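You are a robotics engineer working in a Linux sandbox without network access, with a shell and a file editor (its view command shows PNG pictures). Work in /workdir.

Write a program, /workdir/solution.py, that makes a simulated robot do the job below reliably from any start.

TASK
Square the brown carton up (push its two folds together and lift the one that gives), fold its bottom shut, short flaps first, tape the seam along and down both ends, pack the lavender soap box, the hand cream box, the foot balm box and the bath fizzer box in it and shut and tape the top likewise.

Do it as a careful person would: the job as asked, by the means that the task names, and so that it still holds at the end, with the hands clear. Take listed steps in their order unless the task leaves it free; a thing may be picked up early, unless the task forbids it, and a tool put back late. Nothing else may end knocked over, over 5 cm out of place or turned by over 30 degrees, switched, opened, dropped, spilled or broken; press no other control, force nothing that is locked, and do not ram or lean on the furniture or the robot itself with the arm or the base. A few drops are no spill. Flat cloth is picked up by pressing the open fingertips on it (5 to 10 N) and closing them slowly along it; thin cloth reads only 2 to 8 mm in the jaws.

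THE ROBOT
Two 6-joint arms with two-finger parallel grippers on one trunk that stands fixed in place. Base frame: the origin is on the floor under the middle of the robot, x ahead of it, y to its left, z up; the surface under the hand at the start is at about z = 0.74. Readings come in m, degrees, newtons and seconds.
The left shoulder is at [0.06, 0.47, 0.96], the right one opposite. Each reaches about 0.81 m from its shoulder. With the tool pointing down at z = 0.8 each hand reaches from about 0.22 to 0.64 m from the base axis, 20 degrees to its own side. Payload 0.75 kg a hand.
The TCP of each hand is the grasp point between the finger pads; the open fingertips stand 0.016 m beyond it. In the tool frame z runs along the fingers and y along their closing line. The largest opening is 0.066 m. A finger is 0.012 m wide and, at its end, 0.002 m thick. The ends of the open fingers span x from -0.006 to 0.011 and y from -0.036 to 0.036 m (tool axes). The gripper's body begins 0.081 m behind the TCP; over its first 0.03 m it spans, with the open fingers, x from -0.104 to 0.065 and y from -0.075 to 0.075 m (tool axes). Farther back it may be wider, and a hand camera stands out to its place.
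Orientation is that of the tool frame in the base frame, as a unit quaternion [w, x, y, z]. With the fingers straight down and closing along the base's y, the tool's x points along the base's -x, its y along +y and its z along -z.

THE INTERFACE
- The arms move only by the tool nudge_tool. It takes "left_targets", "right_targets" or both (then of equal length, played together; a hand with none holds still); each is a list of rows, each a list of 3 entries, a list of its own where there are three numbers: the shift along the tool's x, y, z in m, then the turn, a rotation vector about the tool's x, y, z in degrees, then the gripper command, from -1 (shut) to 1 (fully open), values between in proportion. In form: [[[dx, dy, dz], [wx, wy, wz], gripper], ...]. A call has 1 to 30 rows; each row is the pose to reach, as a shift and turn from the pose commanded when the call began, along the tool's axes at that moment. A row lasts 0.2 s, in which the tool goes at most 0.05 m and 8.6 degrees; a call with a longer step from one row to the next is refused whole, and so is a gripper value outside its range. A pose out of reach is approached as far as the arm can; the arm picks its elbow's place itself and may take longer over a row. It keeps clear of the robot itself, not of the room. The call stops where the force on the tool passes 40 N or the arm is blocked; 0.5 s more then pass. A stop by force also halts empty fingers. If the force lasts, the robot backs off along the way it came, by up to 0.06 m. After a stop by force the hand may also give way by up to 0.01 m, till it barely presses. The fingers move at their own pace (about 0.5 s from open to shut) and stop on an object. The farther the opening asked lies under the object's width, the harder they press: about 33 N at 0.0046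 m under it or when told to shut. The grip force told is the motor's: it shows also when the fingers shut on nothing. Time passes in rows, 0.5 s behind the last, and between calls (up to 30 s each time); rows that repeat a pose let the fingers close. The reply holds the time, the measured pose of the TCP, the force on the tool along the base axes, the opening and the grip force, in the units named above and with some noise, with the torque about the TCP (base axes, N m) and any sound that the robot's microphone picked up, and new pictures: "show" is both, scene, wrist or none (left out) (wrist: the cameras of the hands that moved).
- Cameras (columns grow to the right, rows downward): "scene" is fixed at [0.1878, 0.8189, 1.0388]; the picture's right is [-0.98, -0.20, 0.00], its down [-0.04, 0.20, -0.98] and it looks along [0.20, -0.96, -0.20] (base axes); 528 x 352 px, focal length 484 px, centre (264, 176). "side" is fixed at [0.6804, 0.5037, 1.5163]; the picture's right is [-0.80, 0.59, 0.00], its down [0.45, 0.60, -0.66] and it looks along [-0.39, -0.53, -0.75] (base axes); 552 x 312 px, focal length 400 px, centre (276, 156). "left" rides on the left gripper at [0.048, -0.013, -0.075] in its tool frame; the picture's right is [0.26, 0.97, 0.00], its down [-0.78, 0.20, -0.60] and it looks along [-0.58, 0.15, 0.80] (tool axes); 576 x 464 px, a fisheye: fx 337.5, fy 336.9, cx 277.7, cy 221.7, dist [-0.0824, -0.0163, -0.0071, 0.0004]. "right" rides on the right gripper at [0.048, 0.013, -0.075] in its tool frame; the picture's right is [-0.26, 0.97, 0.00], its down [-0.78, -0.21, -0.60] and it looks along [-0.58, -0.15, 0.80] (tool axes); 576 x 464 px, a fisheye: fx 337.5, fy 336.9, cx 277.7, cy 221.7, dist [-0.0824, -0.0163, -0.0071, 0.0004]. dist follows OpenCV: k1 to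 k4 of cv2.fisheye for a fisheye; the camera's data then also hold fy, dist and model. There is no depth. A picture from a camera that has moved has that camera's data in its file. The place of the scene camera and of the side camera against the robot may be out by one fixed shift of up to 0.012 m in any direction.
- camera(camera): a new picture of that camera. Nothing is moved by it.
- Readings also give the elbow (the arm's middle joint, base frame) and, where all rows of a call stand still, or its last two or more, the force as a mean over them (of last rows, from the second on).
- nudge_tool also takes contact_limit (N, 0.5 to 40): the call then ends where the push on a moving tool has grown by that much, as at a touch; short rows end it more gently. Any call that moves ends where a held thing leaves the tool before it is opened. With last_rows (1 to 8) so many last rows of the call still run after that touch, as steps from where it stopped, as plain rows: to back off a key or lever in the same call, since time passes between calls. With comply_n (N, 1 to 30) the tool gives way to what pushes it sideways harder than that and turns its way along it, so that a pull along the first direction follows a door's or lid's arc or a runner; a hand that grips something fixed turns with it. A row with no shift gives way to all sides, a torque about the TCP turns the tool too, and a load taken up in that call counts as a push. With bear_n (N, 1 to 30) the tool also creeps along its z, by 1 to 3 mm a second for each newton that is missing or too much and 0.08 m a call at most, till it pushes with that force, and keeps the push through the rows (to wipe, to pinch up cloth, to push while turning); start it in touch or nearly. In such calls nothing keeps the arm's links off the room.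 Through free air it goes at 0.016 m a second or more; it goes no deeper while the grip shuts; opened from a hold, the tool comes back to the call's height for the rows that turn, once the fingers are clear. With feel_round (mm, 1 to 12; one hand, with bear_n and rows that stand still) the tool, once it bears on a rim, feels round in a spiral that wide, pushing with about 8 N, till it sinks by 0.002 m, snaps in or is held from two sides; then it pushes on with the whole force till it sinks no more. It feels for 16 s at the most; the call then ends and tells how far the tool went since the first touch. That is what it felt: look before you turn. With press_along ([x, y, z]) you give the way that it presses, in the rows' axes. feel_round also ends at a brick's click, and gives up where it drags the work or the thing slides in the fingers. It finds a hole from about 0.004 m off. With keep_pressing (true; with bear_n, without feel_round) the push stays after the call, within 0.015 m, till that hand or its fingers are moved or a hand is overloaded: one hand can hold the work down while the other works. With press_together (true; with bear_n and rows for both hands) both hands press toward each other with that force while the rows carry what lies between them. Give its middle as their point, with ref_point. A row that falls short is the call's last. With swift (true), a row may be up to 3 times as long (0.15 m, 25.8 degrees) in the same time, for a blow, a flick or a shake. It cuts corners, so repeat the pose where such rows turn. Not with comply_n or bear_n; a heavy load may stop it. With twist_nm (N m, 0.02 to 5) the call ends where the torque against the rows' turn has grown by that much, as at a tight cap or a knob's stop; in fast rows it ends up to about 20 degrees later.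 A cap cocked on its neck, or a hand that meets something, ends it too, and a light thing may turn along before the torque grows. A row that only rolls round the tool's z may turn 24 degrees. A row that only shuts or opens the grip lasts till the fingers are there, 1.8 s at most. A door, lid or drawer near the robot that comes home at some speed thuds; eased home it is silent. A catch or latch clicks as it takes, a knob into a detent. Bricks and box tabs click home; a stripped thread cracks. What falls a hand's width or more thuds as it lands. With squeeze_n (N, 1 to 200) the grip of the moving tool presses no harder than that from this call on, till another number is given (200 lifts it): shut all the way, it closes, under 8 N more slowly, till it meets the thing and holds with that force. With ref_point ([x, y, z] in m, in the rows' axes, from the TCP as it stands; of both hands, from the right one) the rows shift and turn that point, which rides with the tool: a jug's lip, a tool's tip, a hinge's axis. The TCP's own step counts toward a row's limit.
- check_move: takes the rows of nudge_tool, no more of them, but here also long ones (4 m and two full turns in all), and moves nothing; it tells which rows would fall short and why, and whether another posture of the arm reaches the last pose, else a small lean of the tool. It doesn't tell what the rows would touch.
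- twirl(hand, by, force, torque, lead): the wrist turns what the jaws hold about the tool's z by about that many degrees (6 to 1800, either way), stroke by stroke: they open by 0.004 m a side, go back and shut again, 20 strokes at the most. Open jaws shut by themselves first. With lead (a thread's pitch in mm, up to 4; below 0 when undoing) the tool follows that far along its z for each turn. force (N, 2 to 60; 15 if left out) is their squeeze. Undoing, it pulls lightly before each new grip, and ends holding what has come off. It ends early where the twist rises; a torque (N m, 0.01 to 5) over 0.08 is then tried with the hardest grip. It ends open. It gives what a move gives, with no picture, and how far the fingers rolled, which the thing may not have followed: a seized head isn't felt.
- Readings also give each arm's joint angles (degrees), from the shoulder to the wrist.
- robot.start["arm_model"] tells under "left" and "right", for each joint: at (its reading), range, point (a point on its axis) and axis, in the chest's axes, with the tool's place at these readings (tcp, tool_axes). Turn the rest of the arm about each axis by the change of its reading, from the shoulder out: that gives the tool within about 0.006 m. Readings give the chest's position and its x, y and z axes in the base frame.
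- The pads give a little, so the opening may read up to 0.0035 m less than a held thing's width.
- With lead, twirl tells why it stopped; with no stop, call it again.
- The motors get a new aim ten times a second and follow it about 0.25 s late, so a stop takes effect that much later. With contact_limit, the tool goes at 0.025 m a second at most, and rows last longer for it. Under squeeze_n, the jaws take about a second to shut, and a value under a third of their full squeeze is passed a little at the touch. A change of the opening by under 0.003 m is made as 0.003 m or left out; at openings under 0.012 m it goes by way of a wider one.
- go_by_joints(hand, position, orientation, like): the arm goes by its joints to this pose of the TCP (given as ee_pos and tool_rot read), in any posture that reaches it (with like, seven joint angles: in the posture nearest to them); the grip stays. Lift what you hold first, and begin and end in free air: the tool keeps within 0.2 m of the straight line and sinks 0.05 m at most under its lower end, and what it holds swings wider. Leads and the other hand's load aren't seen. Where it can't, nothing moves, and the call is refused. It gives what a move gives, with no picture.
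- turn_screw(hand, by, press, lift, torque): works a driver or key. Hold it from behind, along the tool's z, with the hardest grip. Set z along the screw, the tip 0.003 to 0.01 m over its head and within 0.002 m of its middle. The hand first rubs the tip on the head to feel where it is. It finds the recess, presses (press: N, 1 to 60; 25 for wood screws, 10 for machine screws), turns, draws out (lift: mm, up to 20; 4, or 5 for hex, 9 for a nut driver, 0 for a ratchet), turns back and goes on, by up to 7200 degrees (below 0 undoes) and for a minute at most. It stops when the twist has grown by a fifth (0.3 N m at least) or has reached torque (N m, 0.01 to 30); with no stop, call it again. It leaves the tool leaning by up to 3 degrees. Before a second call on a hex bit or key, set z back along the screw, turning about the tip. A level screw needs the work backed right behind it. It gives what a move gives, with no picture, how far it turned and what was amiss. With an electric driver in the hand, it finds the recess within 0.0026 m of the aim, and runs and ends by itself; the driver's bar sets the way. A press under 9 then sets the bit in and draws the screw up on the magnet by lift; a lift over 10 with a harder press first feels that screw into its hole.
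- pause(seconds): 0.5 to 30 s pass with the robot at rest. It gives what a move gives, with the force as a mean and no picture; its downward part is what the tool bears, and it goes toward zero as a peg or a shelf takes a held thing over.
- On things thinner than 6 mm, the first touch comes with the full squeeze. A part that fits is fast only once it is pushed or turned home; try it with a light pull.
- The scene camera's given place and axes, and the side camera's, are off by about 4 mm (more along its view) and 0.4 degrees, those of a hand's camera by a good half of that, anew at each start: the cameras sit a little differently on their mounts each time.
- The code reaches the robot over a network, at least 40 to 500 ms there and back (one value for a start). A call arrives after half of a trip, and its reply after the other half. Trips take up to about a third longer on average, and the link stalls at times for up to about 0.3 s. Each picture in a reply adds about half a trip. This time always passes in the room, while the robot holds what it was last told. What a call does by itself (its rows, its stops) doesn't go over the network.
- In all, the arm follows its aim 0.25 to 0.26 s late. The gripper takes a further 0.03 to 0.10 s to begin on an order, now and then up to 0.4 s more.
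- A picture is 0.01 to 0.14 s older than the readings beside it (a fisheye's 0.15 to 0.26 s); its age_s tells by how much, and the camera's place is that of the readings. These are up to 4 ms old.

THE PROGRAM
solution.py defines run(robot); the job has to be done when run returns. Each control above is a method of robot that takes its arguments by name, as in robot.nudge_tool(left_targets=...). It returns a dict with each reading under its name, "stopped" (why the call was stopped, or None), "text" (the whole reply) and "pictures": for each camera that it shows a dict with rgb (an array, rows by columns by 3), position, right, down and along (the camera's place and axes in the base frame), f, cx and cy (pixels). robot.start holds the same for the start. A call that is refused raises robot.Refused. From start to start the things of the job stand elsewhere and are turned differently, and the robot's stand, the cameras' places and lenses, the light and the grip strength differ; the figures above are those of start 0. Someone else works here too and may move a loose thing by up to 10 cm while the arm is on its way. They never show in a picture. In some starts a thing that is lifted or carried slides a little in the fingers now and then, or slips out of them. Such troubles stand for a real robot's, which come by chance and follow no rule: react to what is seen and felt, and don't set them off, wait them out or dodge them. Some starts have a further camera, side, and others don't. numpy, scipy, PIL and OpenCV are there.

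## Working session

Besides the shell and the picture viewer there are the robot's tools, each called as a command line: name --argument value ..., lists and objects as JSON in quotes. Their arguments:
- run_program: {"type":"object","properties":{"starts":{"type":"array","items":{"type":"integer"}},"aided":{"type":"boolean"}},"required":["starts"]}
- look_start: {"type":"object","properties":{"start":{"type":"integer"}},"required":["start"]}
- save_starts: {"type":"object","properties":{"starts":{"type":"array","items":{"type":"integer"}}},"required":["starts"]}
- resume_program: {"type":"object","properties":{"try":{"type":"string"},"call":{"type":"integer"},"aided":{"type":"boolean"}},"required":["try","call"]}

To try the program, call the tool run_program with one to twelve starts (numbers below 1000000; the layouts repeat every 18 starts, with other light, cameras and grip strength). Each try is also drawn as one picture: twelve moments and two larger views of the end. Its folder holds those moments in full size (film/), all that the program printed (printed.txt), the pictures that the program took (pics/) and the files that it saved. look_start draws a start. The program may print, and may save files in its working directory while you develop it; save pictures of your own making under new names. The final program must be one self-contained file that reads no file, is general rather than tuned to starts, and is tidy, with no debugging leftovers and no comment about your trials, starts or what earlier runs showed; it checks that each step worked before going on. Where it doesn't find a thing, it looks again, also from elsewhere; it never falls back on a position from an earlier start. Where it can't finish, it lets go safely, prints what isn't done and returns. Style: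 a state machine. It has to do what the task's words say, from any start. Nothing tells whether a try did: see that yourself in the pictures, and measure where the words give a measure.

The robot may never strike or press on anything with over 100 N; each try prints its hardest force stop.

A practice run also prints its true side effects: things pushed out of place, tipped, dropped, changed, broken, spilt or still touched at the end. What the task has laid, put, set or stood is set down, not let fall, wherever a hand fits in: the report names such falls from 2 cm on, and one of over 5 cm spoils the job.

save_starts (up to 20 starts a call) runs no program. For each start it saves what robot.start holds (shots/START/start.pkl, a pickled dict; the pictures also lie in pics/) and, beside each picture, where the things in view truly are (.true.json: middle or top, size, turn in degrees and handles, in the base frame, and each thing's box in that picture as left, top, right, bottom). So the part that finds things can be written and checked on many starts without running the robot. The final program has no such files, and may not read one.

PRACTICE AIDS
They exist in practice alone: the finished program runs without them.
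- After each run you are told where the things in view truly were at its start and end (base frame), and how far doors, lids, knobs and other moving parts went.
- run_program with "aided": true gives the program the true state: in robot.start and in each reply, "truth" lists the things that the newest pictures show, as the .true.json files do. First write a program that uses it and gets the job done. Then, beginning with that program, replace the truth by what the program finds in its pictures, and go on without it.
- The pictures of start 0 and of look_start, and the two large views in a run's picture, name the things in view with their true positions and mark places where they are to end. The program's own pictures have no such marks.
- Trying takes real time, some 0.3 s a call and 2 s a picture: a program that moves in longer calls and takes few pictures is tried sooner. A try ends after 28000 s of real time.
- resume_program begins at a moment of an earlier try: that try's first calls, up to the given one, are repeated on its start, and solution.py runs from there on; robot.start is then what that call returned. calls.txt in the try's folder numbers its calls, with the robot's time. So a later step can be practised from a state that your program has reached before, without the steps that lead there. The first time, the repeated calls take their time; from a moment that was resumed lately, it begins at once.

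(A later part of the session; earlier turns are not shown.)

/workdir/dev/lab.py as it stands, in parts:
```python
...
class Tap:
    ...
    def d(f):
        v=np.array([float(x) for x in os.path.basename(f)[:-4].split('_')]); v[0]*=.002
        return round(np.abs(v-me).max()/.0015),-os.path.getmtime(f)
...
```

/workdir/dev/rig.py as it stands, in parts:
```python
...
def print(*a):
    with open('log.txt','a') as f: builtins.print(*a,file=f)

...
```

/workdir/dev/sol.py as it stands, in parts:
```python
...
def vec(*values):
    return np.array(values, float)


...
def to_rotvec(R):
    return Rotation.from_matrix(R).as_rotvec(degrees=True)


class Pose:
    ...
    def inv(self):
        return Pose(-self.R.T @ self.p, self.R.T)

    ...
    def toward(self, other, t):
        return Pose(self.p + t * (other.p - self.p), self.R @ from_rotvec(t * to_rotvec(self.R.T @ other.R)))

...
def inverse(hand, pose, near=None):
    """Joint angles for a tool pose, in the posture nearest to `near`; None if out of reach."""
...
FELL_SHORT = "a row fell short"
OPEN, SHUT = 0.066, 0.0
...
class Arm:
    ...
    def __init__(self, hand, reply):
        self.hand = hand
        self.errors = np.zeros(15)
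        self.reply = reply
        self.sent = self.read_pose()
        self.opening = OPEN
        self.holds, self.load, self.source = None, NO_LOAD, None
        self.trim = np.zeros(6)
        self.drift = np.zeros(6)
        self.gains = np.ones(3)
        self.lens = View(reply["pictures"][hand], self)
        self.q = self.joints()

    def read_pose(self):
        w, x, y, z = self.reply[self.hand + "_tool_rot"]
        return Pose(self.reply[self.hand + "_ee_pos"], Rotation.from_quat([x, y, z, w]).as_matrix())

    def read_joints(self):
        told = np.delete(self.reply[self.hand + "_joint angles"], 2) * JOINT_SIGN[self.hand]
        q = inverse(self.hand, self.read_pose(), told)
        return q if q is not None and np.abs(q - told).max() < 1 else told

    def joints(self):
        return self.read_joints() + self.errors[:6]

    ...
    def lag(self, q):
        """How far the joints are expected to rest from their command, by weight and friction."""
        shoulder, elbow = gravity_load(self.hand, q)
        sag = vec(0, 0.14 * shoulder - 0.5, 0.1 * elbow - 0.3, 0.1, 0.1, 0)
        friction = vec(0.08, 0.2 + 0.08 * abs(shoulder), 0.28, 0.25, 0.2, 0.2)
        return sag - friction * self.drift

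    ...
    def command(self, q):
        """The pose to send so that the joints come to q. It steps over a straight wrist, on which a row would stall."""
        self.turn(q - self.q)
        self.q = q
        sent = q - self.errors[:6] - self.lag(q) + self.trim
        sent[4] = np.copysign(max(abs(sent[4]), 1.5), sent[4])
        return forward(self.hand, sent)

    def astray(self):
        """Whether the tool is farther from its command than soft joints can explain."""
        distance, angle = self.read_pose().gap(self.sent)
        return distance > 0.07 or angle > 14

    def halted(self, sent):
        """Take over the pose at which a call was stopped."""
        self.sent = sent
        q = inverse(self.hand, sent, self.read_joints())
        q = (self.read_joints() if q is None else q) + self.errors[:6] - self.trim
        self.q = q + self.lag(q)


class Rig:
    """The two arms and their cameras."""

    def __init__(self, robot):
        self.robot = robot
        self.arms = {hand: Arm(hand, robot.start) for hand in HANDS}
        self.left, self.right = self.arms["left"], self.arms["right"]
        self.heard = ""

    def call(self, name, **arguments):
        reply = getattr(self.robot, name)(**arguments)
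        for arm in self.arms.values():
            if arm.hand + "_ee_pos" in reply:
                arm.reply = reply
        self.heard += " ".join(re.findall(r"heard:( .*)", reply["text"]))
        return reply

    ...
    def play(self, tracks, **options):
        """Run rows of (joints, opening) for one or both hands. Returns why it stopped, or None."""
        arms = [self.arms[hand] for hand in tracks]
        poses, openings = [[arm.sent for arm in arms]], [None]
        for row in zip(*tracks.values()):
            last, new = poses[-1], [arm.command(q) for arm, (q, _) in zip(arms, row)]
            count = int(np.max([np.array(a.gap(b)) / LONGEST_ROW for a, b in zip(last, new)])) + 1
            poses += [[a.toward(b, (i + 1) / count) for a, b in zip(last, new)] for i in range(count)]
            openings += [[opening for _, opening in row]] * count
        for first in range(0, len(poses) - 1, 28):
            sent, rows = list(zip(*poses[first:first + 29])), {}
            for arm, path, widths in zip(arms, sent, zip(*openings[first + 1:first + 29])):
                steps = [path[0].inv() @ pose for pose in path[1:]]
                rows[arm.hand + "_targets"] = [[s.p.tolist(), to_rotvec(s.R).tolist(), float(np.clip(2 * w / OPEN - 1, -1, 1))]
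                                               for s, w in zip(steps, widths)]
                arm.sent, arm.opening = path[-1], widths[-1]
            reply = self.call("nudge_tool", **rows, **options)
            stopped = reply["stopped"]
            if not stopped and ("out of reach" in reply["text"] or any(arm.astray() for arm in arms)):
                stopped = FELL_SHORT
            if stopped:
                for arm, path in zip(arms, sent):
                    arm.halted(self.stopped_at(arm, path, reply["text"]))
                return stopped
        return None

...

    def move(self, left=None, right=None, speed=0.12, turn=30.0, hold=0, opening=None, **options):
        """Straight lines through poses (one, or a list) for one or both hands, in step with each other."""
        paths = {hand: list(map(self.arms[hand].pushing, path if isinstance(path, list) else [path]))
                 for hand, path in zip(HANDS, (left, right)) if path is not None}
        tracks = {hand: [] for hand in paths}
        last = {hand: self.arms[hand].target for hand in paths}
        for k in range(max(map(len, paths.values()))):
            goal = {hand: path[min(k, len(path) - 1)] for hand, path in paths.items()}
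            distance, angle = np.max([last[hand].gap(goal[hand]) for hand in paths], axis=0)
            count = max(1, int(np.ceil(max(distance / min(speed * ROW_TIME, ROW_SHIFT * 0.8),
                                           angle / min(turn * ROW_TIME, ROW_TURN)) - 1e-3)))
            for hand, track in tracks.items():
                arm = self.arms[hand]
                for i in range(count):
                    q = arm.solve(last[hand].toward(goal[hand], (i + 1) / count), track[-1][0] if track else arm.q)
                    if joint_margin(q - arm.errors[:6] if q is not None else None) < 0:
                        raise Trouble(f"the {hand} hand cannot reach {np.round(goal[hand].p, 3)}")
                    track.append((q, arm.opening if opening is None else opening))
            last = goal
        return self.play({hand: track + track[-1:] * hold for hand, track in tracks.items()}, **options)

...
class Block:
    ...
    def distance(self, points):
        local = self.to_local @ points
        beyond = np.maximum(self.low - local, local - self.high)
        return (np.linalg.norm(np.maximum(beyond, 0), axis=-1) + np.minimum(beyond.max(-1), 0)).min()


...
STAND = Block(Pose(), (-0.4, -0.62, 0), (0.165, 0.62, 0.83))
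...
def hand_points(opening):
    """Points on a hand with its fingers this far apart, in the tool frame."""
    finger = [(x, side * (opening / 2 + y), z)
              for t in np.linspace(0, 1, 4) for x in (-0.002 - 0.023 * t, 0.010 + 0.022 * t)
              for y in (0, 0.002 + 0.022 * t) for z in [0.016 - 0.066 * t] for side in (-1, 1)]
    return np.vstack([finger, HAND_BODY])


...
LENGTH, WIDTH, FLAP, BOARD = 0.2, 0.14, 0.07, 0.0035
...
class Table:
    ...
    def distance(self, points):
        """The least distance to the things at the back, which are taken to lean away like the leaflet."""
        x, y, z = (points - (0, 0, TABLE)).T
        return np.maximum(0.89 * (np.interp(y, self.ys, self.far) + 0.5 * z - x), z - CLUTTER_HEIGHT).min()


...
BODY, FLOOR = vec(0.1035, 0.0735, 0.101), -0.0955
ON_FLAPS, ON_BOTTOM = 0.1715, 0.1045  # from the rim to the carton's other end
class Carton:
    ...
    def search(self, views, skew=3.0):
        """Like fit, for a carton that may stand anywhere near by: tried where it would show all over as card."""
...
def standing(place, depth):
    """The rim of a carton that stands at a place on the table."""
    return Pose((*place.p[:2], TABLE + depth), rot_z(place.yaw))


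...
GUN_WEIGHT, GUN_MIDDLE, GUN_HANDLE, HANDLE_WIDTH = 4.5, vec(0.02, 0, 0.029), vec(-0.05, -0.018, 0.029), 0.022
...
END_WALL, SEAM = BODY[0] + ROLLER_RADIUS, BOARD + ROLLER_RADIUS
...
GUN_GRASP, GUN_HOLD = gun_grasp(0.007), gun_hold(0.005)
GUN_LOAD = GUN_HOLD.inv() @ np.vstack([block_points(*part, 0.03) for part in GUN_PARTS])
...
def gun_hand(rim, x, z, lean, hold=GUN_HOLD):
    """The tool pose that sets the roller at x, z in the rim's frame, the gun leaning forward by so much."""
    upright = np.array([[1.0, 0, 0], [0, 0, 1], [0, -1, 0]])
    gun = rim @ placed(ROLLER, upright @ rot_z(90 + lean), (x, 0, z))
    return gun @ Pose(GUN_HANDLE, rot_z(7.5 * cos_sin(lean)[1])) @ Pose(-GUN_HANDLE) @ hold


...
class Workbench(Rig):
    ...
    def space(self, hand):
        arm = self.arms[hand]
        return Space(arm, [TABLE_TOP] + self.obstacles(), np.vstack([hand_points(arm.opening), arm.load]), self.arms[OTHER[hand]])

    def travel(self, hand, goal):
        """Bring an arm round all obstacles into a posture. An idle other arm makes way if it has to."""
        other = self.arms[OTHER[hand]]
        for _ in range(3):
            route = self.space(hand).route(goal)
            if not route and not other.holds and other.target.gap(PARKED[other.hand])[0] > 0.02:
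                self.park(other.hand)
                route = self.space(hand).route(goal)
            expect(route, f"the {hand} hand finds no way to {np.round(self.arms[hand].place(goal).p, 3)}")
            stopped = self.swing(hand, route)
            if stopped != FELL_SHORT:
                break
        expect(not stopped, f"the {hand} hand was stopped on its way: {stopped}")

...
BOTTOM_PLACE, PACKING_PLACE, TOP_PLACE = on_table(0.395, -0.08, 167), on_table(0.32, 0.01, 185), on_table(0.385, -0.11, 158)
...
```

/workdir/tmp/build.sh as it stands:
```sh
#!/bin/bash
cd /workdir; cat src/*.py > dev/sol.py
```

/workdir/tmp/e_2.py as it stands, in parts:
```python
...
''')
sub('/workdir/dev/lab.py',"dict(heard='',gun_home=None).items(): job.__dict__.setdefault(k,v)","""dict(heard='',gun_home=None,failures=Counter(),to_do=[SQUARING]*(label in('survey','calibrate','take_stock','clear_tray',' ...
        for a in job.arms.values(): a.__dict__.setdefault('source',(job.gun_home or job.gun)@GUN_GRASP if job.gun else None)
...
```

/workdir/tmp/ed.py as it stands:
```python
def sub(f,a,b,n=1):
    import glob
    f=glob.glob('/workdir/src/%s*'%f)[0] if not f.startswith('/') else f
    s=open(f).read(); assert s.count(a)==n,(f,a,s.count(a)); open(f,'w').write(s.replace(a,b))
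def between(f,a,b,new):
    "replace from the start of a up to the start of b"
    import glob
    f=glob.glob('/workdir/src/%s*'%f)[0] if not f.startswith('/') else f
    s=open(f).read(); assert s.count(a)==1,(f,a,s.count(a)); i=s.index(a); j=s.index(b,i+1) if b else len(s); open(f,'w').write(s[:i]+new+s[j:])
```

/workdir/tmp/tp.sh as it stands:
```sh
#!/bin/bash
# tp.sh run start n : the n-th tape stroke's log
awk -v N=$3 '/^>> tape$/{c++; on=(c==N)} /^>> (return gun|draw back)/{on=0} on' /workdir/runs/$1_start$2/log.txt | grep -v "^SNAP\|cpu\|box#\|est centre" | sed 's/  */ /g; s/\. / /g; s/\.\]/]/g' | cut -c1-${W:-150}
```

```bash
cd /workdir; grep -n "out of reach" runs/078_start5/log.txt | cut -c1-420 | head -8; sed -n 1,200p dev/lab.py | head -120
```

```text
199:   ! 636 right hand out of reach, approached as far as the arm can: row 4 (row 4: the arm would meet the robot's body; short by 0.005 m and 0.0 degrees) | heard: rip
208:   ! 643 right hand out of reach, approached as far as the arm can: row 1 (row 1: the arm would meet the robot's body; short by 0.011 m and 2.0 degrees)
210:   ! 646 right hand out of reach, approached as far as the arm can: row 15 (row 15: joint 4 at its end (1 is at the shoulder); short by 0.018 m and 4.0 degrees)
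268:   ! 757 right hand out of reach, approached as far as the arm can: row 4 (row 4: the arm would meet the robot's body; short by 0.004 m and 0.0 degrees)
277:   ! 764 right hand out of reach, approached as far as the arm can: row 1 (row 1: the arm would meet the robot's body; short by 0.01 m and 1.0 degrees)
279:   ! 767 right hand out of reach, approached as far as the arm can: row 5 (row 5: the arm can't take that pose from this posture; short by 0.008 m and 3.0 degrees)
280:   ! 768 right hand out of reach, approached as far as the arm can: row 2 (row 2: the arm can't take that pose from this posture; short by 0.007 m and 2.0 degrees)
281:   ! 769 right hand out of reach, approached as far as the arm can: row 1 (row 1: the arm can't take that pose from this posture; short by 0.007 m and 2.0 degrees)
"""dev harness: call counting, truth log, snapshots for resume_program"""
import pickle, builtins, os, time
import numpy as np
import sol
from sol import *
from PIL import Image
np.set_printoptions(precision=3,suppress=True,linewidth=170)
def log(*a):
    with open('log.txt','a') as f: builtins.print(*a,file=f)
class Tap:
    def __init__(s,robot):
        s._r=robot; s.start=robot.start; s.Refused=robot.Refused; s.n=0; s.truth={}; s.fresh=set(); s.last=robot.start; s.verbose=True
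        s.take(robot.start)
    def take(s,r):
        if r.get('pictures') and 'truth' in r:
            s.truth.update({t['name']:t for t in r['truth']}); s.fresh={t['name'] for t in r['truth']}
        if 'right_ee_pos' in r: s.last=r
    def __getattr__(s,name):
        f=getattr(s._r,name)
        def g(**kw):
            s.n+=1
            try: r=f(**kw)
            except s.Refused as e:
                log('   REFUSED',s.n,name,e); raise
            s.take(r)
            if name!='camera' and getattr(s,'job',None) and not r.get('stopped'):
                with open('rec.txt','a') as f_:
                    for h,a in s.job.arms.items():
                        old=a.reply; a.reply=r; qr=a.read_joints(); a.reply=old; qs=inverse(h,a.sent,qr)
                        if qs is not None: builtins.print(s.n,int(h=='right'),*np.round(np.r_[qs,qr,r[h+'_ft_force'],r[h+'_ft_torque'],a.drift,a.trim,a.q-a.errors[:6],name=='pause'],3),file=f_)
            if name!='camera':
                extra=[l for l in r['text'].split('\n') if l.strip() and not l.startswith(('time','left_','right_','chest','left joints allow','right joints allow','stops so far'))]
                if extra and s.verbose: log('   !',s.n,' | '.join(extra)[:330])
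            return r
        return g
def key(r): return '/workdir/snaps/%.1f_%s.pkl'%(r['time'],'_'.join('%.3f'%x for x in list(r['right_ee_pos'])+list(r['left_ee_pos'])))
def nearest(r):
    import glob
    me=np.r_[r['time']*.002,r['right_ee_pos'],r['left_ee_pos']]
    def d(f):
        v=np.array([float(x) for x in os.path.basename(f)[:-4].split('_')]); v[0]*=.002
        return round(np.abs(v-me).max()/.0015),-os.path.getmtime(f)
    f=min(glob.glob('/workdir/snaps/*.pkl'),key=d); assert d(f)[0]<3,(f,d(f)); return f
def snap(job,label):
    tap=job.robot; job.wait(0.5); job.robot=None
    for a in job.arms.values(): a.reply={k:v for k,v in a.reply.items() if k not in('pictures','truth')}
    pickle.dump((job,label,tap.n,tap.truth),open(key(tap.last),'wb')); job.robot=tap
    log('SNAP',label,'call',tap.n,'t',tap.last['time'])
def begin(robot):
    tap=Tap(robot); sol.print=lambda *a:log('>>',*a)
    if robot.start.get('time',0)>0:
        job,label,tap.n,tr=pickle.load(open(nearest(robot.start),'rb')); tap.truth={**tr,**tap.truth}; job.robot=tap
        for a in job.arms.values(): a.reply=robot.start
        for k,v in dict(heard='',gun_home=None,failures=Counter(),to_do=[SQUARING]*(label in('survey','calibrate','take_stock','clear_tray','align_flat','sight_flat','open_flat','straighten','stand_up'))+[BOTTOM]*(job.carton is None or job.carton.depth==ON_FLAPS and label!='turn_over')+list(job.boxes or [])+[TOP,TIDYING]).items(): job.__dict__.setdefault(k,v)
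        for a in job.arms.values(): a.__dict__.setdefault('source',(job.gun_home or job.gun)@GUN_GRASP if job.gun else None)
        if label=='pack': label='pick_box'
        if job.gun_home is None: job.gun_home=job.gun
        log('resumed',label,tap.n); tap.job=job; return job,label
    tap.job=Job(tap); return tap.job,None
def st(job,tag=''):
    log('#%d t=%.1f %s'%(job.robot.n,job.robot.last['time'],tag),*['%s e%s %.1f° F%s w%.1f'%(h[0],np.round((a.pose.p-a.target.p)*1e3,1),a.pose.gap(a.target)[1],np.round(a.force,1),a.width*1e3) for h,a in job.arms.items()])
def pic(job,cam,name=None):
    p=job.robot.camera(camera=cam)['pictures'][cam]
    Image.fromarray(p['rgb']).save('v_%03d_%s.png'%(job.robot.n,name or cam)); return p
def carton(job,cams=('side',),tag=''):
    fr=set(); tap=job.robot
    for c in cams: pic(job,c,c+('_'+tag if tag else '')); fr|=tap.fresh
    t=tap.truth; c=t.get('brown carton',{})
    log('   carton#%d'%tap.n,tag,'' if 'brown carton' in fr else 'STALE',c.get('centre'),c.get('yaw'),c.get('tilt'),' '.join('%s=%d'%(''.join(w[0] for w in n.split()[2:]),t[n]['now']) for n in sorted(fr) if 'now' in t[n]))
def keep(view,name):
    Image.fromarray(view.rgb).save('v_%s.png'%name); pickle.dump(view,open('v_%s.pkl'%name,'wb'))
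def true_flat(job):
    i=job.robot.truth['brown carton inside']
    return on_table(*i['top'][:2],i['yaw'])@Pose((0,.045,0))
def steps(job,state,until=None):
    """run the state machine with a snapshot before each state"""
    first=True
    while state is not None and state!=until:
        if not first: snap(job,state)
        first=False; t0=time.process_time()
        state=job.step(state); log('   cpu %.1f'%(time.process_time()-t0))
    if state is not None: snap(job,state)
    return state
def truth_things(job,off=(-.003,-.008,0)):
    t=job.robot.truth; job.things={}
    for a in job.arms.values():
        if not hasattr(a,'load'): a.load=np.zeros((0,3))
    for n,x in t.items():
        if 'size' in x and 'centre' in x and 'brown' not in n:
            fr=Pose(np.array(x['centre'])+off,rot_z(x['yaw'])); h=np.array(x['size'])/2
            if 'leaflet' in n:
                job.things[n]=[Block(fr@Pose((0,-h[1],-h[2]),rot_x(-32)),(-h[0],0,0),(h[0],.2,.32))]
            else: job.things[n]=[Block(fr,-h,h)]
def truth_box(job,off=(-.003,-.008,0),cams=('scene','side'),expect=None):
    """pose of the squared carton from the truth"""
    if expect is not None and type(job.robot._r).__name__=='Fake': return expect
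    seen={}
    for c in cams:
        job.robot.camera(camera=c); seen.update({n:job.robot.truth[n] for n in job.robot.fresh})
    P={n[13:] or 'front wall':np.array(x['centre'])+off for n,x in seen.items() if n.startswith('brown') and 'centre' in x}
    M={'front wall':(0,.0717,0),'back wall':(0,-.0717,0),'left wall':(-.1017,0,0),'right wall':(.1017,0,0)}
    A=[M[n] for n in M if n in P]; B=[P[n] for n in M if n in P]
    for w in ('front','back','left','right'):
        for e,sg in (('top',1),('bottom',-1)):
            n='brown carton %s %s flap'%(w,e)
            if n in seen and 'pivot' in seen[n]:
                m=np.array(M[w+' wall']); A.append(m*(.07/.0717 if w in('front','back') else .1/.1017)+(0,0,sg*(.0505 if w in('front','back') else .047))); B.append(np.array(seen[n]['pivot'])+off)
    A,B=np.array(A),np.array(B); R=Rotation.align_vectors(B-B.mean(0),A-A.mean(0))[0].as_matrix(); box=Pose(B.mean(0)-R@A.mean(0),R)
    log('   box#%d'%job.robot.n,box.p,'yaw %.1f'%box.yaw,'up',box.R[2],'rms %.1f'%(1e3*np.std(box@A-B)),' '.join('%s=%d'%(''.join(w[0] for w in n.split()[2:]),x['now']) for n,x in sorted(seen.items()) if 'now' in x))
    return box
```

```bash
cd /workdir; cat src/62_boxes.py src/45_table.py; cat dev/dry.py
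```

```text
# --------------------------------------------------------------- the boxes
# A box's frame lies in the middle of its underside, x along its length. It is gripped across its width.
# seat: x, y and yaw in the carton; lean: about its length, away from a near wall; rake: of the hand toward its end.

def is_pink(r, g, b):
    return np.minimum(np.minimum(r - g, r - b) - 0.05, b - g + 0.005) / 0.03


def is_purple(r, g, b):
    return np.minimum(np.minimum(r - g - 0.01, b - g - 0.02), b - r + 0.015) / 0.02


def is_green(r, g, b):
    return np.minimum(g - r - 0.09, g - b - 0.04) / 0.03


def is_yellow(r, g, b):
    return np.minimum(g - b - 0.15, r - g + 0.02) / 0.04


Box = namedtuple("Box", "size tint seat lean rake depth")
BOXES = {"hand cream box": Box(vec(0.115, 0.036, 0.034), is_pink, (0, -0.044, 0), 17, 10, 0.012),
         "lavender soap box": Box(vec(0.082, 0.054, 0.03), is_purple, (-0.059, 0.02, 90), -21, 7, 0.015),
         "foot balm box": Box(vec(0.072, 0.044, 0.028), is_green, (0.06, 0.021, 90), 21, 7, 0.015),
         "bath fizzer box": Box(vec(0.052, 0.052, 0.05), is_yellow, (0.003, 0.021, 90), 0, 7, 0.016)}


def box_grasp(box):
    return placed(FINGERTIP, aim(0) @ rot_y(-box.rake), (0, 0, box.size[2] - box.depth))


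def box_opening(box):
    return min(OPEN, box.size[1] + 0.024)


def picking_plans(place, box):
    """The ways to come down on a box."""
    grasps = [moved(place, 0, 0, turn) @ box_grasp(box) for turn in range(0, 360, 90 if box.size[0] == box.size[1] else 180)]
    return [[("left", hand_points(box_opening(box)), [grasp.shifted(0, 0, 0.08), grasp])] for grasp in grasps]


def box_seat(rim, box):
    """The tool pose that sets a box's lower edge down just over the carton's floor."""
    x, y, yaw = box.seat
    edge = vec(0, np.sign(box.lean) * box.size[1] / 2, 0)
    return rim @ placed(edge, rot_z(yaw) @ rot_x(-box.lean), vec(x, y, FLOOR + 0.003) + rot_z(yaw) @ edge) @ box_grasp(box)


def box_block(box):
    return box.size * (-0.5, -0.5, 0), box.size * (0.5, 0.5, 1)


def spot_box(views, box, near, reach, table):
    """The place within reach where most of a box's colour shows, and how much of it."""
    grid = plan_grid(on_table(*near[:2], 0), reach, 0.005, 0.7 * box.size[2])
    tinted = sum(view.sample(np.maximum(view.evidence(box.tint), 0), grid) for view in views)
    seen = sum(view.sample(view.clear, grid).astype(float) for view in views)
    in_front = grid[..., 0] < np.interp(grid[..., 1], table.ys, table.far) - 0.02
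    amount = cv2.GaussianBlur(in_front * tinted / np.maximum(seen, min(2, len(views))), (0, 0), 3)
    return grid[np.unravel_index(amount.argmax(), amount.shape)], amount.max()


def match_top(views, box, near, reach, turns):
    """The place near a given one where a box's top best fits the edges and colours in the views, and a score up to 1."""
    length, width = np.round(500 * box.size[:2]).astype(int)
    grid = plan_grid(near, reach + 0.001 * np.hypot(length, width) + 0.006, 0.001, box.size[2])
    plans = [np.dstack([np.sqrt(view.sample(view.colours(), grid)), view.sample(view.clear, grid)]) for view in views]
    tint = np.mean([view.sample(np.maximum(view.evidence(box.tint), 0), grid) for view in views], axis=0)
    middle, span, best = len(grid) // 2, int(1000 * reach), (None, -1)

    def turned(image):
        return cv2.warpAffine(image, cv2.getRotationMatrix2D((middle, middle), turn, 1), image.shape[:2])

    def window(image, size, dx=0, dy=0):
        return cv2.blur(image, size)[middle + dy - span:middle + dy + span + 1, middle + dx - span:middle + dx + span + 1]

    for turn in turns:
        sides = np.zeros((2, 4, 2 * span + 1, 2 * span + 1))
        for plan in map(turned, plans):
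            seen = cv2.erode((plan[..., 3] > 0.99).astype(np.float32), np.ones((3, 3)))
            for k, (dx, dy, size, run) in enumerate(((1, 0, (1, 2 * width - 5), length), (0, 1, (2 * length - 5, 1), width))):
                step = cv2.blur(cv2.Sobel(plan[..., :3], -1, dx, dy), (1 + 8 * dy, 1 + 8 * dx))
                edge = np.tanh(np.linalg.norm(step, axis=2) / 9) * seen
                for row, image in zip(sides, (edge, seen)):
                    row[2 * k:2 * k + 2] += [window(image, size, s * run * dx, s * run * dy) for s in (-1, 1)]
        score = np.sqrt((sides[0] + 0.03) / (sides[1] + 0.15)).mean(0) ** 2
        score *= 0.5 + 0.5 * np.tanh(window(turned(tint), (2 * length + 1, 2 * width + 1)) / 0.15)
        if score.max() > best[1]:
            row, column = np.unravel_index(score.argmax(), score.shape)
            best = near @ Pose(R=rot_z(turn)) @ Pose((0.001 * (column - span), 0.001 * (row - span), 0)), score.max()
    return best


def find_box(views, box, near, reach, table):
    """A box's place on the tray or the table and a score, or (None, 0) where its colour doesn't show."""
    spot, amount = spot_box(views, box, near, reach, table)
    if amount < 0.05:
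        return None, 0
    rough = match_top(views, box, Pose((*spot[:2], TABLE + TRAY_FLOOR)), 0.025 + 0.4 * box.size[0], range(-90, 90, 5))[0]
    return match_top(views, box, rough, 0.005, range(-4, 5))


def packing_plan(rim):
    return [("left", hand_points(OPEN), [box_seat(rim, box).shifted(0, 0, 0.12), box_seat(rim, box)]) for box in BOXES.values()]


# --------------------------------------------------------------- the table

CLUTTER_HEIGHT = 0.28


class Table:
    """What the pictures show of the table: its outline, and the line behind which other things stand on it."""

    def __init__(self, views, footprints):
        xs, self.ys = np.arange(0.1, 0.9, 0.005), np.arange(-0.95, 0.8, 0.005)
        x, y = np.meshgrid(xs, self.ys)
        grid, votes, looks = np.stack([x, y, np.full_like(x, TABLE)], -1), 0, 0
        for view in views:
            steep = unit(view.pose.p - grid)[..., 2] > 0.45
            votes = votes + steep * (view.sample(view.evidence(is_surely_mat), grid) > 0.6)
            looks = looks + steep * view.sample(view.clear, grid).astype(int)
        free = cv2.morphologyEx((votes > looks // 8).astype(np.uint8), cv2.MORPH_OPEN, np.ones((3, 3)))
        _, labels, sizes, _ = cv2.connectedComponentsWithStats(free)
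        free &= sizes[labels, cv2.CC_STAT_AREA] > 1200
        if not free.any():
            raise Trouble("the table does not show in the pictures")
        self.outline = cv2.convexHull(grid[free > 0][:, :2].astype(np.float32))
        for corners in footprints:
            hull = cv2.convexHull(np.round((corners[:, :2] - grid[0, 0, :2]) / 0.005).astype(np.int32))
            cv2.fillConvexPoly(free, hull, 1)
            cv2.polylines(free, [hull], True, 1, 4)
        low, high = self.outline[:, 0].min(0), self.outline[:, 0].max(0)
        taken = (free == 0) & (x > low[0] + 0.15) & (y > low[1]) & (y < high[1]) & (looks > 1)
        taken = cv2.morphologyEx(taken.astype(np.uint8), cv2.MORPH_OPEN, np.ones((13, 13)))
        far = np.where(taken.any(1), xs[taken.argmax(1)], xs[-1])
        self.far = (far + 2 * np.abs(self.ys[:, None] - self.ys)).min(1)

    def depth(self, points):
        """How far the outermost of these points lies within the table's edges."""
        return min(cv2.pointPolygonTest(self.outline, (float(x), float(y)), True) for x, y, _ in points)

    def distance(self, points):
        """The least distance to the things at the back, which are taken to lean away like the leaflet."""
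        x, y, z = (points - (0, 0, TABLE)).T
        return np.maximum(0.89 * (np.interp(y, self.ys, self.far) + 0.5 * z - x), z - CLUTTER_HEIGHT).min()
"""planning dry run on pickled layouts: python3 dev/dry.py run k"""
import sys,time,os; sys.dont_write_bytecode=True; sys.path.insert(0,'/workdir/dev')
import sol
from sol import *
import fake,pickle,lab
np.set_printoptions(precision=3,suppress=True,linewidth=170)
SOFT=('fingers','long flaps do','not square','come down')
def expect_(c,m):
    if not c and not any(w in m for w in SOFT): raise Trouble(m)
sol.expect=expect_; sol.measure_hold=lambda *a:GUN_HOLD
class Dry(Job):
    def look(s,hand): s.wait(); return None
    def inspect(s,hand,points,count=1):
        v=Job.inspect(s,hand,points,count)
        if len(v)<count: print('    FEW VIEWS',hand,len(v))
        return v
    def step(s,state):
        s.visits[state]+=1; return getattr(s,state)()
    def find_carton(s,skew=3):
        for h in HANDS: s.inspect(h,s.carton.points())
    def check_carton(s,*h): pass
    def find_tray(s,v): pass
    def sight(s,hand,name,count): s.park(hand); return count
    def learn(s): pass
    def find_boxes(s,v,n):
        if not s.boxes: Job.find_boxes(s,v,n)
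    def carry_carton(s,goal):
        a=s.carton.rim; Job.carry_carton(s,goal); print('    carry',a.p,round(a.yaw),'->',s.carton.rim.p,round(s.carton.rim.yaw),'goal',goal.p,round(goal.yaw))
    def pinch(s,h,f,rims,b=0):
        r=Job.pinch(s,h,f,rims,b)
        if r: print('    pinched to',rims[-1].p,round(rims[-1].yaw))
        return r
    def slide(s,way,grips,*a):
        r=Job.slide(s,way,grips,*a); print('    slide',list(grips),way[0].p,round(way[0].yaw),'->',way[-1].p,round(way[-1].yaw),r); return r
    def tape_end(s): s.rise('right',height=.1); return 'return_gun'
if __name__=='__main__':
  for k in sys.argv[2:]:
    j,t=pickle.load(open(f'/workdir/runs/{sys.argv[1]}_start{k}/job.pkl','rb')); f=fake.Fake('start1')
    f.cmd={h:a.sent for h,a in j.arms.items()}; f.q={h:a.read_joints() for h,a in j.arms.items()}
    s=Dry(f); s.__dict__.update({n:v for n,v in j.__dict__.items() if n not in('robot','things')})
    for a in s.arms.values(): a.holds=None; a.source=None
    Arm.has_grip=lambda a:True
    state='take_stock'; print('=== layout',k); f0,m0=sol.fit_gun,sol.match_top
    try:
      while state:
        t0=time.process_time(); r0=f.r['time']; sol.print=lambda *a:None; was=state; state=s.step(state)
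        if was=='take_stock': sol.fit_gun=lambda v,g:(g,1); sol.match_top=lambda v,b,n,*a:(n,1); print('  gun',s.gun.p,round(s.gun.yaw),'table',s.table.outline[:,0].min(0),s.table.outline[:,0].max(0))
        extra=''
        if was=='sight_flat': extra=s.squaring_ease(s.flat)
        if was=='fold_long_flaps': extra=s.closing_ease(s.carton)
        print('  %s cpu %.0f robot %.0f'%(was,time.process_time()-t0,f.r['time']-r0),extra)
        if s.visits[was]>6: raise Trouble('loop')
    except Trouble as e: print('  TROUBLE in',state,e)
    s.robot=None; pickle.dump((s,state),open(f'/tmp/dry{k}.pkl','wb')); sol.fit_gun,sol.match_top=f0,m0
```

```bash
cd /workdir; grep -h "out of reach" runs/*/log.txt runs/*/printed.txt 2>/dev/null | sed 's/.*approached as far as the arm can//' | cut -c1-200 | sort | uniq -c | sort -rn | head -30; ls runs/078_start5 | grep -v "png\|pkl"; sed -n '630,646p' runs/078_start5/calls.txt | cut -c1-200
```

```text
      1 : row 9 (row 9: the arm would meet the robot's body; short by 0.005 m and 0.0 degrees)
      1 : row 9 (row 9: joint 4 at its end (1 is at the shoulder); short by 0.008 m and 1.0 degrees)
      1 : row 5 (row 5: the arm can't take that pose from this posture; short by 0.008 m and 3.0 degrees)
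      1 : row 5 (row 5: the arm can't take that pose from this posture; short by 0.006 m and 2.0 degrees) | heard: rip
      1 : row 4 (row 4: the arm would meet the robot's body; short by 0.005 m and 0.0 degrees) | heard: rip
      1 : row 4 (row 4: the arm would meet the robot's body; short by 0.004 m and 0.0 degrees)
      1 : row 4 (row 4: the arm can't take that pose from this posture; short by 0.005 m and 5.0 degrees)
      1 : row 4 (row 4: joint 4 at its end (1 is at the shoulder); short by 0.023 m and 3.0 degrees)
      1 : row 3 (row 3: the arm would meet the robot's body; short by 0.005 m and 0.0 degrees)
      1 : row 2 (row 2: the arm would meet the robot's body; short by 0.004 m and 0.0 degrees)
      1 : row 2 (row 2: the arm can't take that pose from this posture; short by 0.01 m and 0.0 degrees)
      1 : row 2 (row 2: the arm can't take that pose from this posture; short by 0.007 m and 2.0 degrees)
      1 : row 19 (row 19: joint 4 at its end (1 is at the shoulder); short by 0.016 m and 2.0 degrees)
      1 : row 15 (row 15: the arm would meet the robot's body; short by 0.004 m and 0.0 degrees) | stopped in row 16 (left hand): the force on the tool passed its limit at 41 N (the readings are from after th
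      1 : row 15 (row 15: joint 4 at its end (1 is at the shoulder); short by 0.018 m and 4.0 degrees)
      1 : row 13 (row 13: the arm would meet the other arm; short by 0.004 m and 0.0 degrees)
      1 : row 10 (row 10: the arm can't take that pose from this posture; short by 0.009 m and 2.0 degrees)
      1 : row 10 (row 10: joint 4 at its end (1 is at the shoulder); short by 0.007 m and 1.0 degrees) | heard: rip, snap
      1 : row 1 (row 1: the arm would meet the robot's body; short by 0.011 m and 2.0 degrees)
      1 : row 1 (row 1: the arm would meet the robot's body; short by 0.01 m and 1.0 degrees)
      1 : row 1 (row 1: the arm would meet the robot's body; short by 0.006 m and 1.0 degrees)
      1 : row 1 (row 1: the arm can't take that pose from this posture; short by 0.007 m and 2.0 degrees)
      1 : row 1 (row 1: the arm can't take that pose from this posture; short by 0.006 m and 2.0 degrees)
      1 : row 1 (row 1: joint 4 at its end (1 is at the shoulder); short by 0.012 m and 1.0 degrees)
calls.txt
film
log.txt
pics
printed.txt
rec.txt
solution.py
630 1201.3 s nudge_tool
631 1201.4 s camera
632 1203.6 s nudge_tool
633 1203.7 s camera
634 1205.7 s nudge_tool
635 1205.8 s camera
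636 1207.5 s nudge_tool
637 1207.6 s camera
638 1207.8 s camera
639 1208.0 s camera
640 1209.2 s pause
641 1211.0 s nudge_tool
642 1213.5 s nudge_tool
643 1214.3 s nudge_tool
644 1216.5 s nudge_tool
645 1223.9 s nudge_tool
646 1227.7 s nudge_tool
```

```bash
cd /workdir/tmp
cat > e1.py <<'E'
from ed import *
between('20_',"        for first in range(0, len(poses) - 1, 28):","    def move(self, left=None",'''        first, leeway = 0, 0.02
        while first < len(poses) - 1:
            paths, rows = list(zip(*poses[first:first + 29])), {}
            for arm, path, widths in zip(arms, paths, zip(*openings[first + 1:first + 29])):
                steps = [path[0].inv() @ pose for pose in path[1:]]
                rows[arm.hand + "_targets"] = [[s.p.tolist(), to_rotvec(s.R).tolist(), float(np.clip(2 * w / OPEN - 1, -1, 1))]
                                               for s, w in zip(steps, widths)]
                arm.opening = widths[-1]
            reply = self.call("nudge_tool", **rows, **options)
            stopped, short = reply["stopped"], re.search(r"\\(row (\\d+):.*? short by ([\\d.]+) m and ([\\d.]+)", reply["text"])
            count = int(short.group(1)) if short else len(paths[0]) - 1
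            first += count
            leeway -= max(float(short.group(2)), 0.004 * float(short.group(3)), 0.004) if short else 0
            for arm, path in zip(arms, paths):
                arm.sent = self.stopped_at(arm, path, reply["text"]) if stopped else path[count]
                if arm.astray():
                    arm.sent, leeway = arm.read_pose(), -1
                arm.unsure |= bool(short) or leeway < 0
            if stopped or leeway < 0:
                for arm in arms:
                    arm.halted()
                return stopped or FELL_SHORT
        return None

    @staticmethod
    def stopped_at(arm, poses, text):
        """The commanded pose after a stop: the measured one, or the point on the rows' line nearest to it."""
        here = arm.read_pose()
        row = re.search(r"in row (\\d+)", text)
        if "on the row's line" not in text or not row:
            return here
        poses, nearest = poses[:int(row.group(1)) + 1], []
        for a, b in zip(poses, poses[1:]):
            step = b.p - a.p
            nearest.append(a.toward(b, np.clip((here.p - a.p) @ step / (step @ step + 1e-12), 0, 1)))
        return min(nearest, key=lambda pose: np.linalg.norm(pose.p - here.p))

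    def anchor(self, hand):
        """After a row that fell short the commanded pose is not known exactly: command the present one outright."""
        arm = self.arms[hand]
        pose = arm.command(arm.joints())
        with suppress(self.robot.Refused):
            self.call("go_by_joints", hand=hand, position=pose.p.tolist(), like=list(arm.reply[hand + "_joint angles"]),
                      orientation=np.roll(Rotation.from_matrix(pose.R).as_quat(), 1).tolist())
            arm.sent, arm.unsure = pose, False

''')
between('20_',"    def halted(self, sent):","class Rig:",'''    def halted(self):
        """Take over the pose at which a call was stopped."""
        q = inverse(self.hand, self.sent, self.read_joints())
        q = (self.read_joints() if q is None else q) + self.errors[:6] - self.trim
        self.q = q + self.lag(q)


''')
sub('20_',"        self.sent = self.read_pose()\n","        self.sent, self.unsure = self.read_pose(), False\n")
sub('70_',"""        for _ in range(3):
            route = self.space(hand).route(goal)
""","""        for _ in range(3):
            if self.arms[hand].unsure:
                self.anchor(hand)
            route = self.space(hand).route(goal)
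""")
sub('/workdir/dev/lab.py',"        if label=='pack'","        for a in job.arms.values(): a.__dict__.setdefault('unsure',False)\n        if label=='pack'")
E
python3 e1.py; cd ..; bash tmp/build.sh; cat > tmp/q1.py <<'E'
import sys; sys.path.insert(0,'/workdir/dev')
from sol import *
np.set_printoptions(precision=3,suppress=True,linewidth=170)
pts=np.vstack([hand_points(HANDLE_WIDTH),GUN_LOAD])
for place in (TOP_PLACE,):
  rim=standing(place,ON_BOTTOM)
  for lean in (66,62,58,54,50):
    print(lean,[ '%5.0f'%(1e3*STAND.distance(gun_hand(rim,END_WALL,z,lean)@hand_points(HANDLE_WIDTH))) for z in (-.03,-.04,-.05,-.06,-.07)], gun_hand(rim,END_WALL,-.05,lean).p)
    h=gun_hand(rim,END_WALL,-.06,lean)@hand_points(HANDLE_WIDTH); print('   lowest',h[h[:,2].argmin()], 'roll gap',[round(1e3*np.linalg.norm(((rim.inv()@(gun_hand(rim,END_WALL,z,lean)@GUN_HOLD.inv()@vec(.035,.008,.029)))-(BODY[0],0,BOARD))[[0,2]])-55) for z in (-.03,-.04,-.05,-.06,-.07)])
E
python3 tmp/q1.py; bash tmp/tp.sh 078 5 2 | tail -12| cut -c1-170
```

```text
66 ['   31', '   21', '   11', '    1', '   -9'] [0.123 0.004 0.905]
   lowest [ 0.052 -0.041  0.831] roll gap [57, 51, 45, 41, 36]
62 ['   47', '   37', '   27', '   17', '    7'] [0.13  0.001 0.916]
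   lowest [ 0.056 -0.043  0.847] roll gap [55, 48, 42, 36, 31]
58 ['   62', '   52', '   42', '   32', '   22'] [ 0.139 -0.002  0.927]
   lowest [ 0.06  -0.044  0.862] roll gap [53, 45, 38, 32, 26]
54 ['   77', '   67', '   57', '   47', '   37'] [ 0.148 -0.006  0.938]
   lowest [ 0.065 -0.047  0.877] roll gap [50, 42, 35, 28, 21]
50 ['   91', '   81', '   71', '   61', '   51'] [ 0.157 -0.01   0.948]
   lowest [ 0.071 -0.049  0.891] roll gap [48, 39, 31, 24, 17]
#620 [70 16 -3 1 -7] err [-1 -1 5] ex [ 0 -0 3] w 21.6 F [-5 -6 -2] TRUE [68 -4 14] rot [1.5 0.5]
#622 [96 16 -3 1 -7] err [-2 -0 5] ex [ 0 -0 3] w 21.6 F [-4 -6 -3] TRUE [94 -4 14] rot [1 0.5]
>> tape end
#626 [102 16 60 0 -2] err [ 3 4 -3] ex [ 0 -0 3] w 21.6 F [-2 4 -3] TRUE [85 -6 39] rot [ 1.2 -0.7]
#631 [132 -35 66 0 0] err [ 1 -1 -0] ex [2 2 0] w 21.6 F [-1 1 -2] TRUE [120 -1 -11] rot [ 1.1 -0.5]
 ! 632 heard: rip
#633 [115 -37 66 -5 0] err [-12 4 5] ex [2 2 0] w 21.6 F [11 -2 -9] TRUE [117 -3 -22] rot [ 0.5 -1.3]
#635 [115 -51 66 -5 0] err [-11 4 3] ex [2 2 0] w 21.6 F [ 8 1 -1] TRUE [117 -4 -34] rot [ 0.5 -1.4]
 ! 636 right hand out of reach, approached as far as the arm can: row 4 (row 4: the arm would meet the robot's body; short by 0.005 m and 0.0 degrees)
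 TROUBLE the tape gun was stopped: a row fell short ['step', 'tape_end', 'run']
#636 t=1207.5 l e[ 7 -11.2 35 ] 4.2° F[ 0.5 -0.1 20.4] w65.9 r e[ 0.7 -0.9 -1.9] 0.5° F[-7.2 0.5 -0.8] w21.6
>> failed: the tape gun was stopped: a row fell short
```

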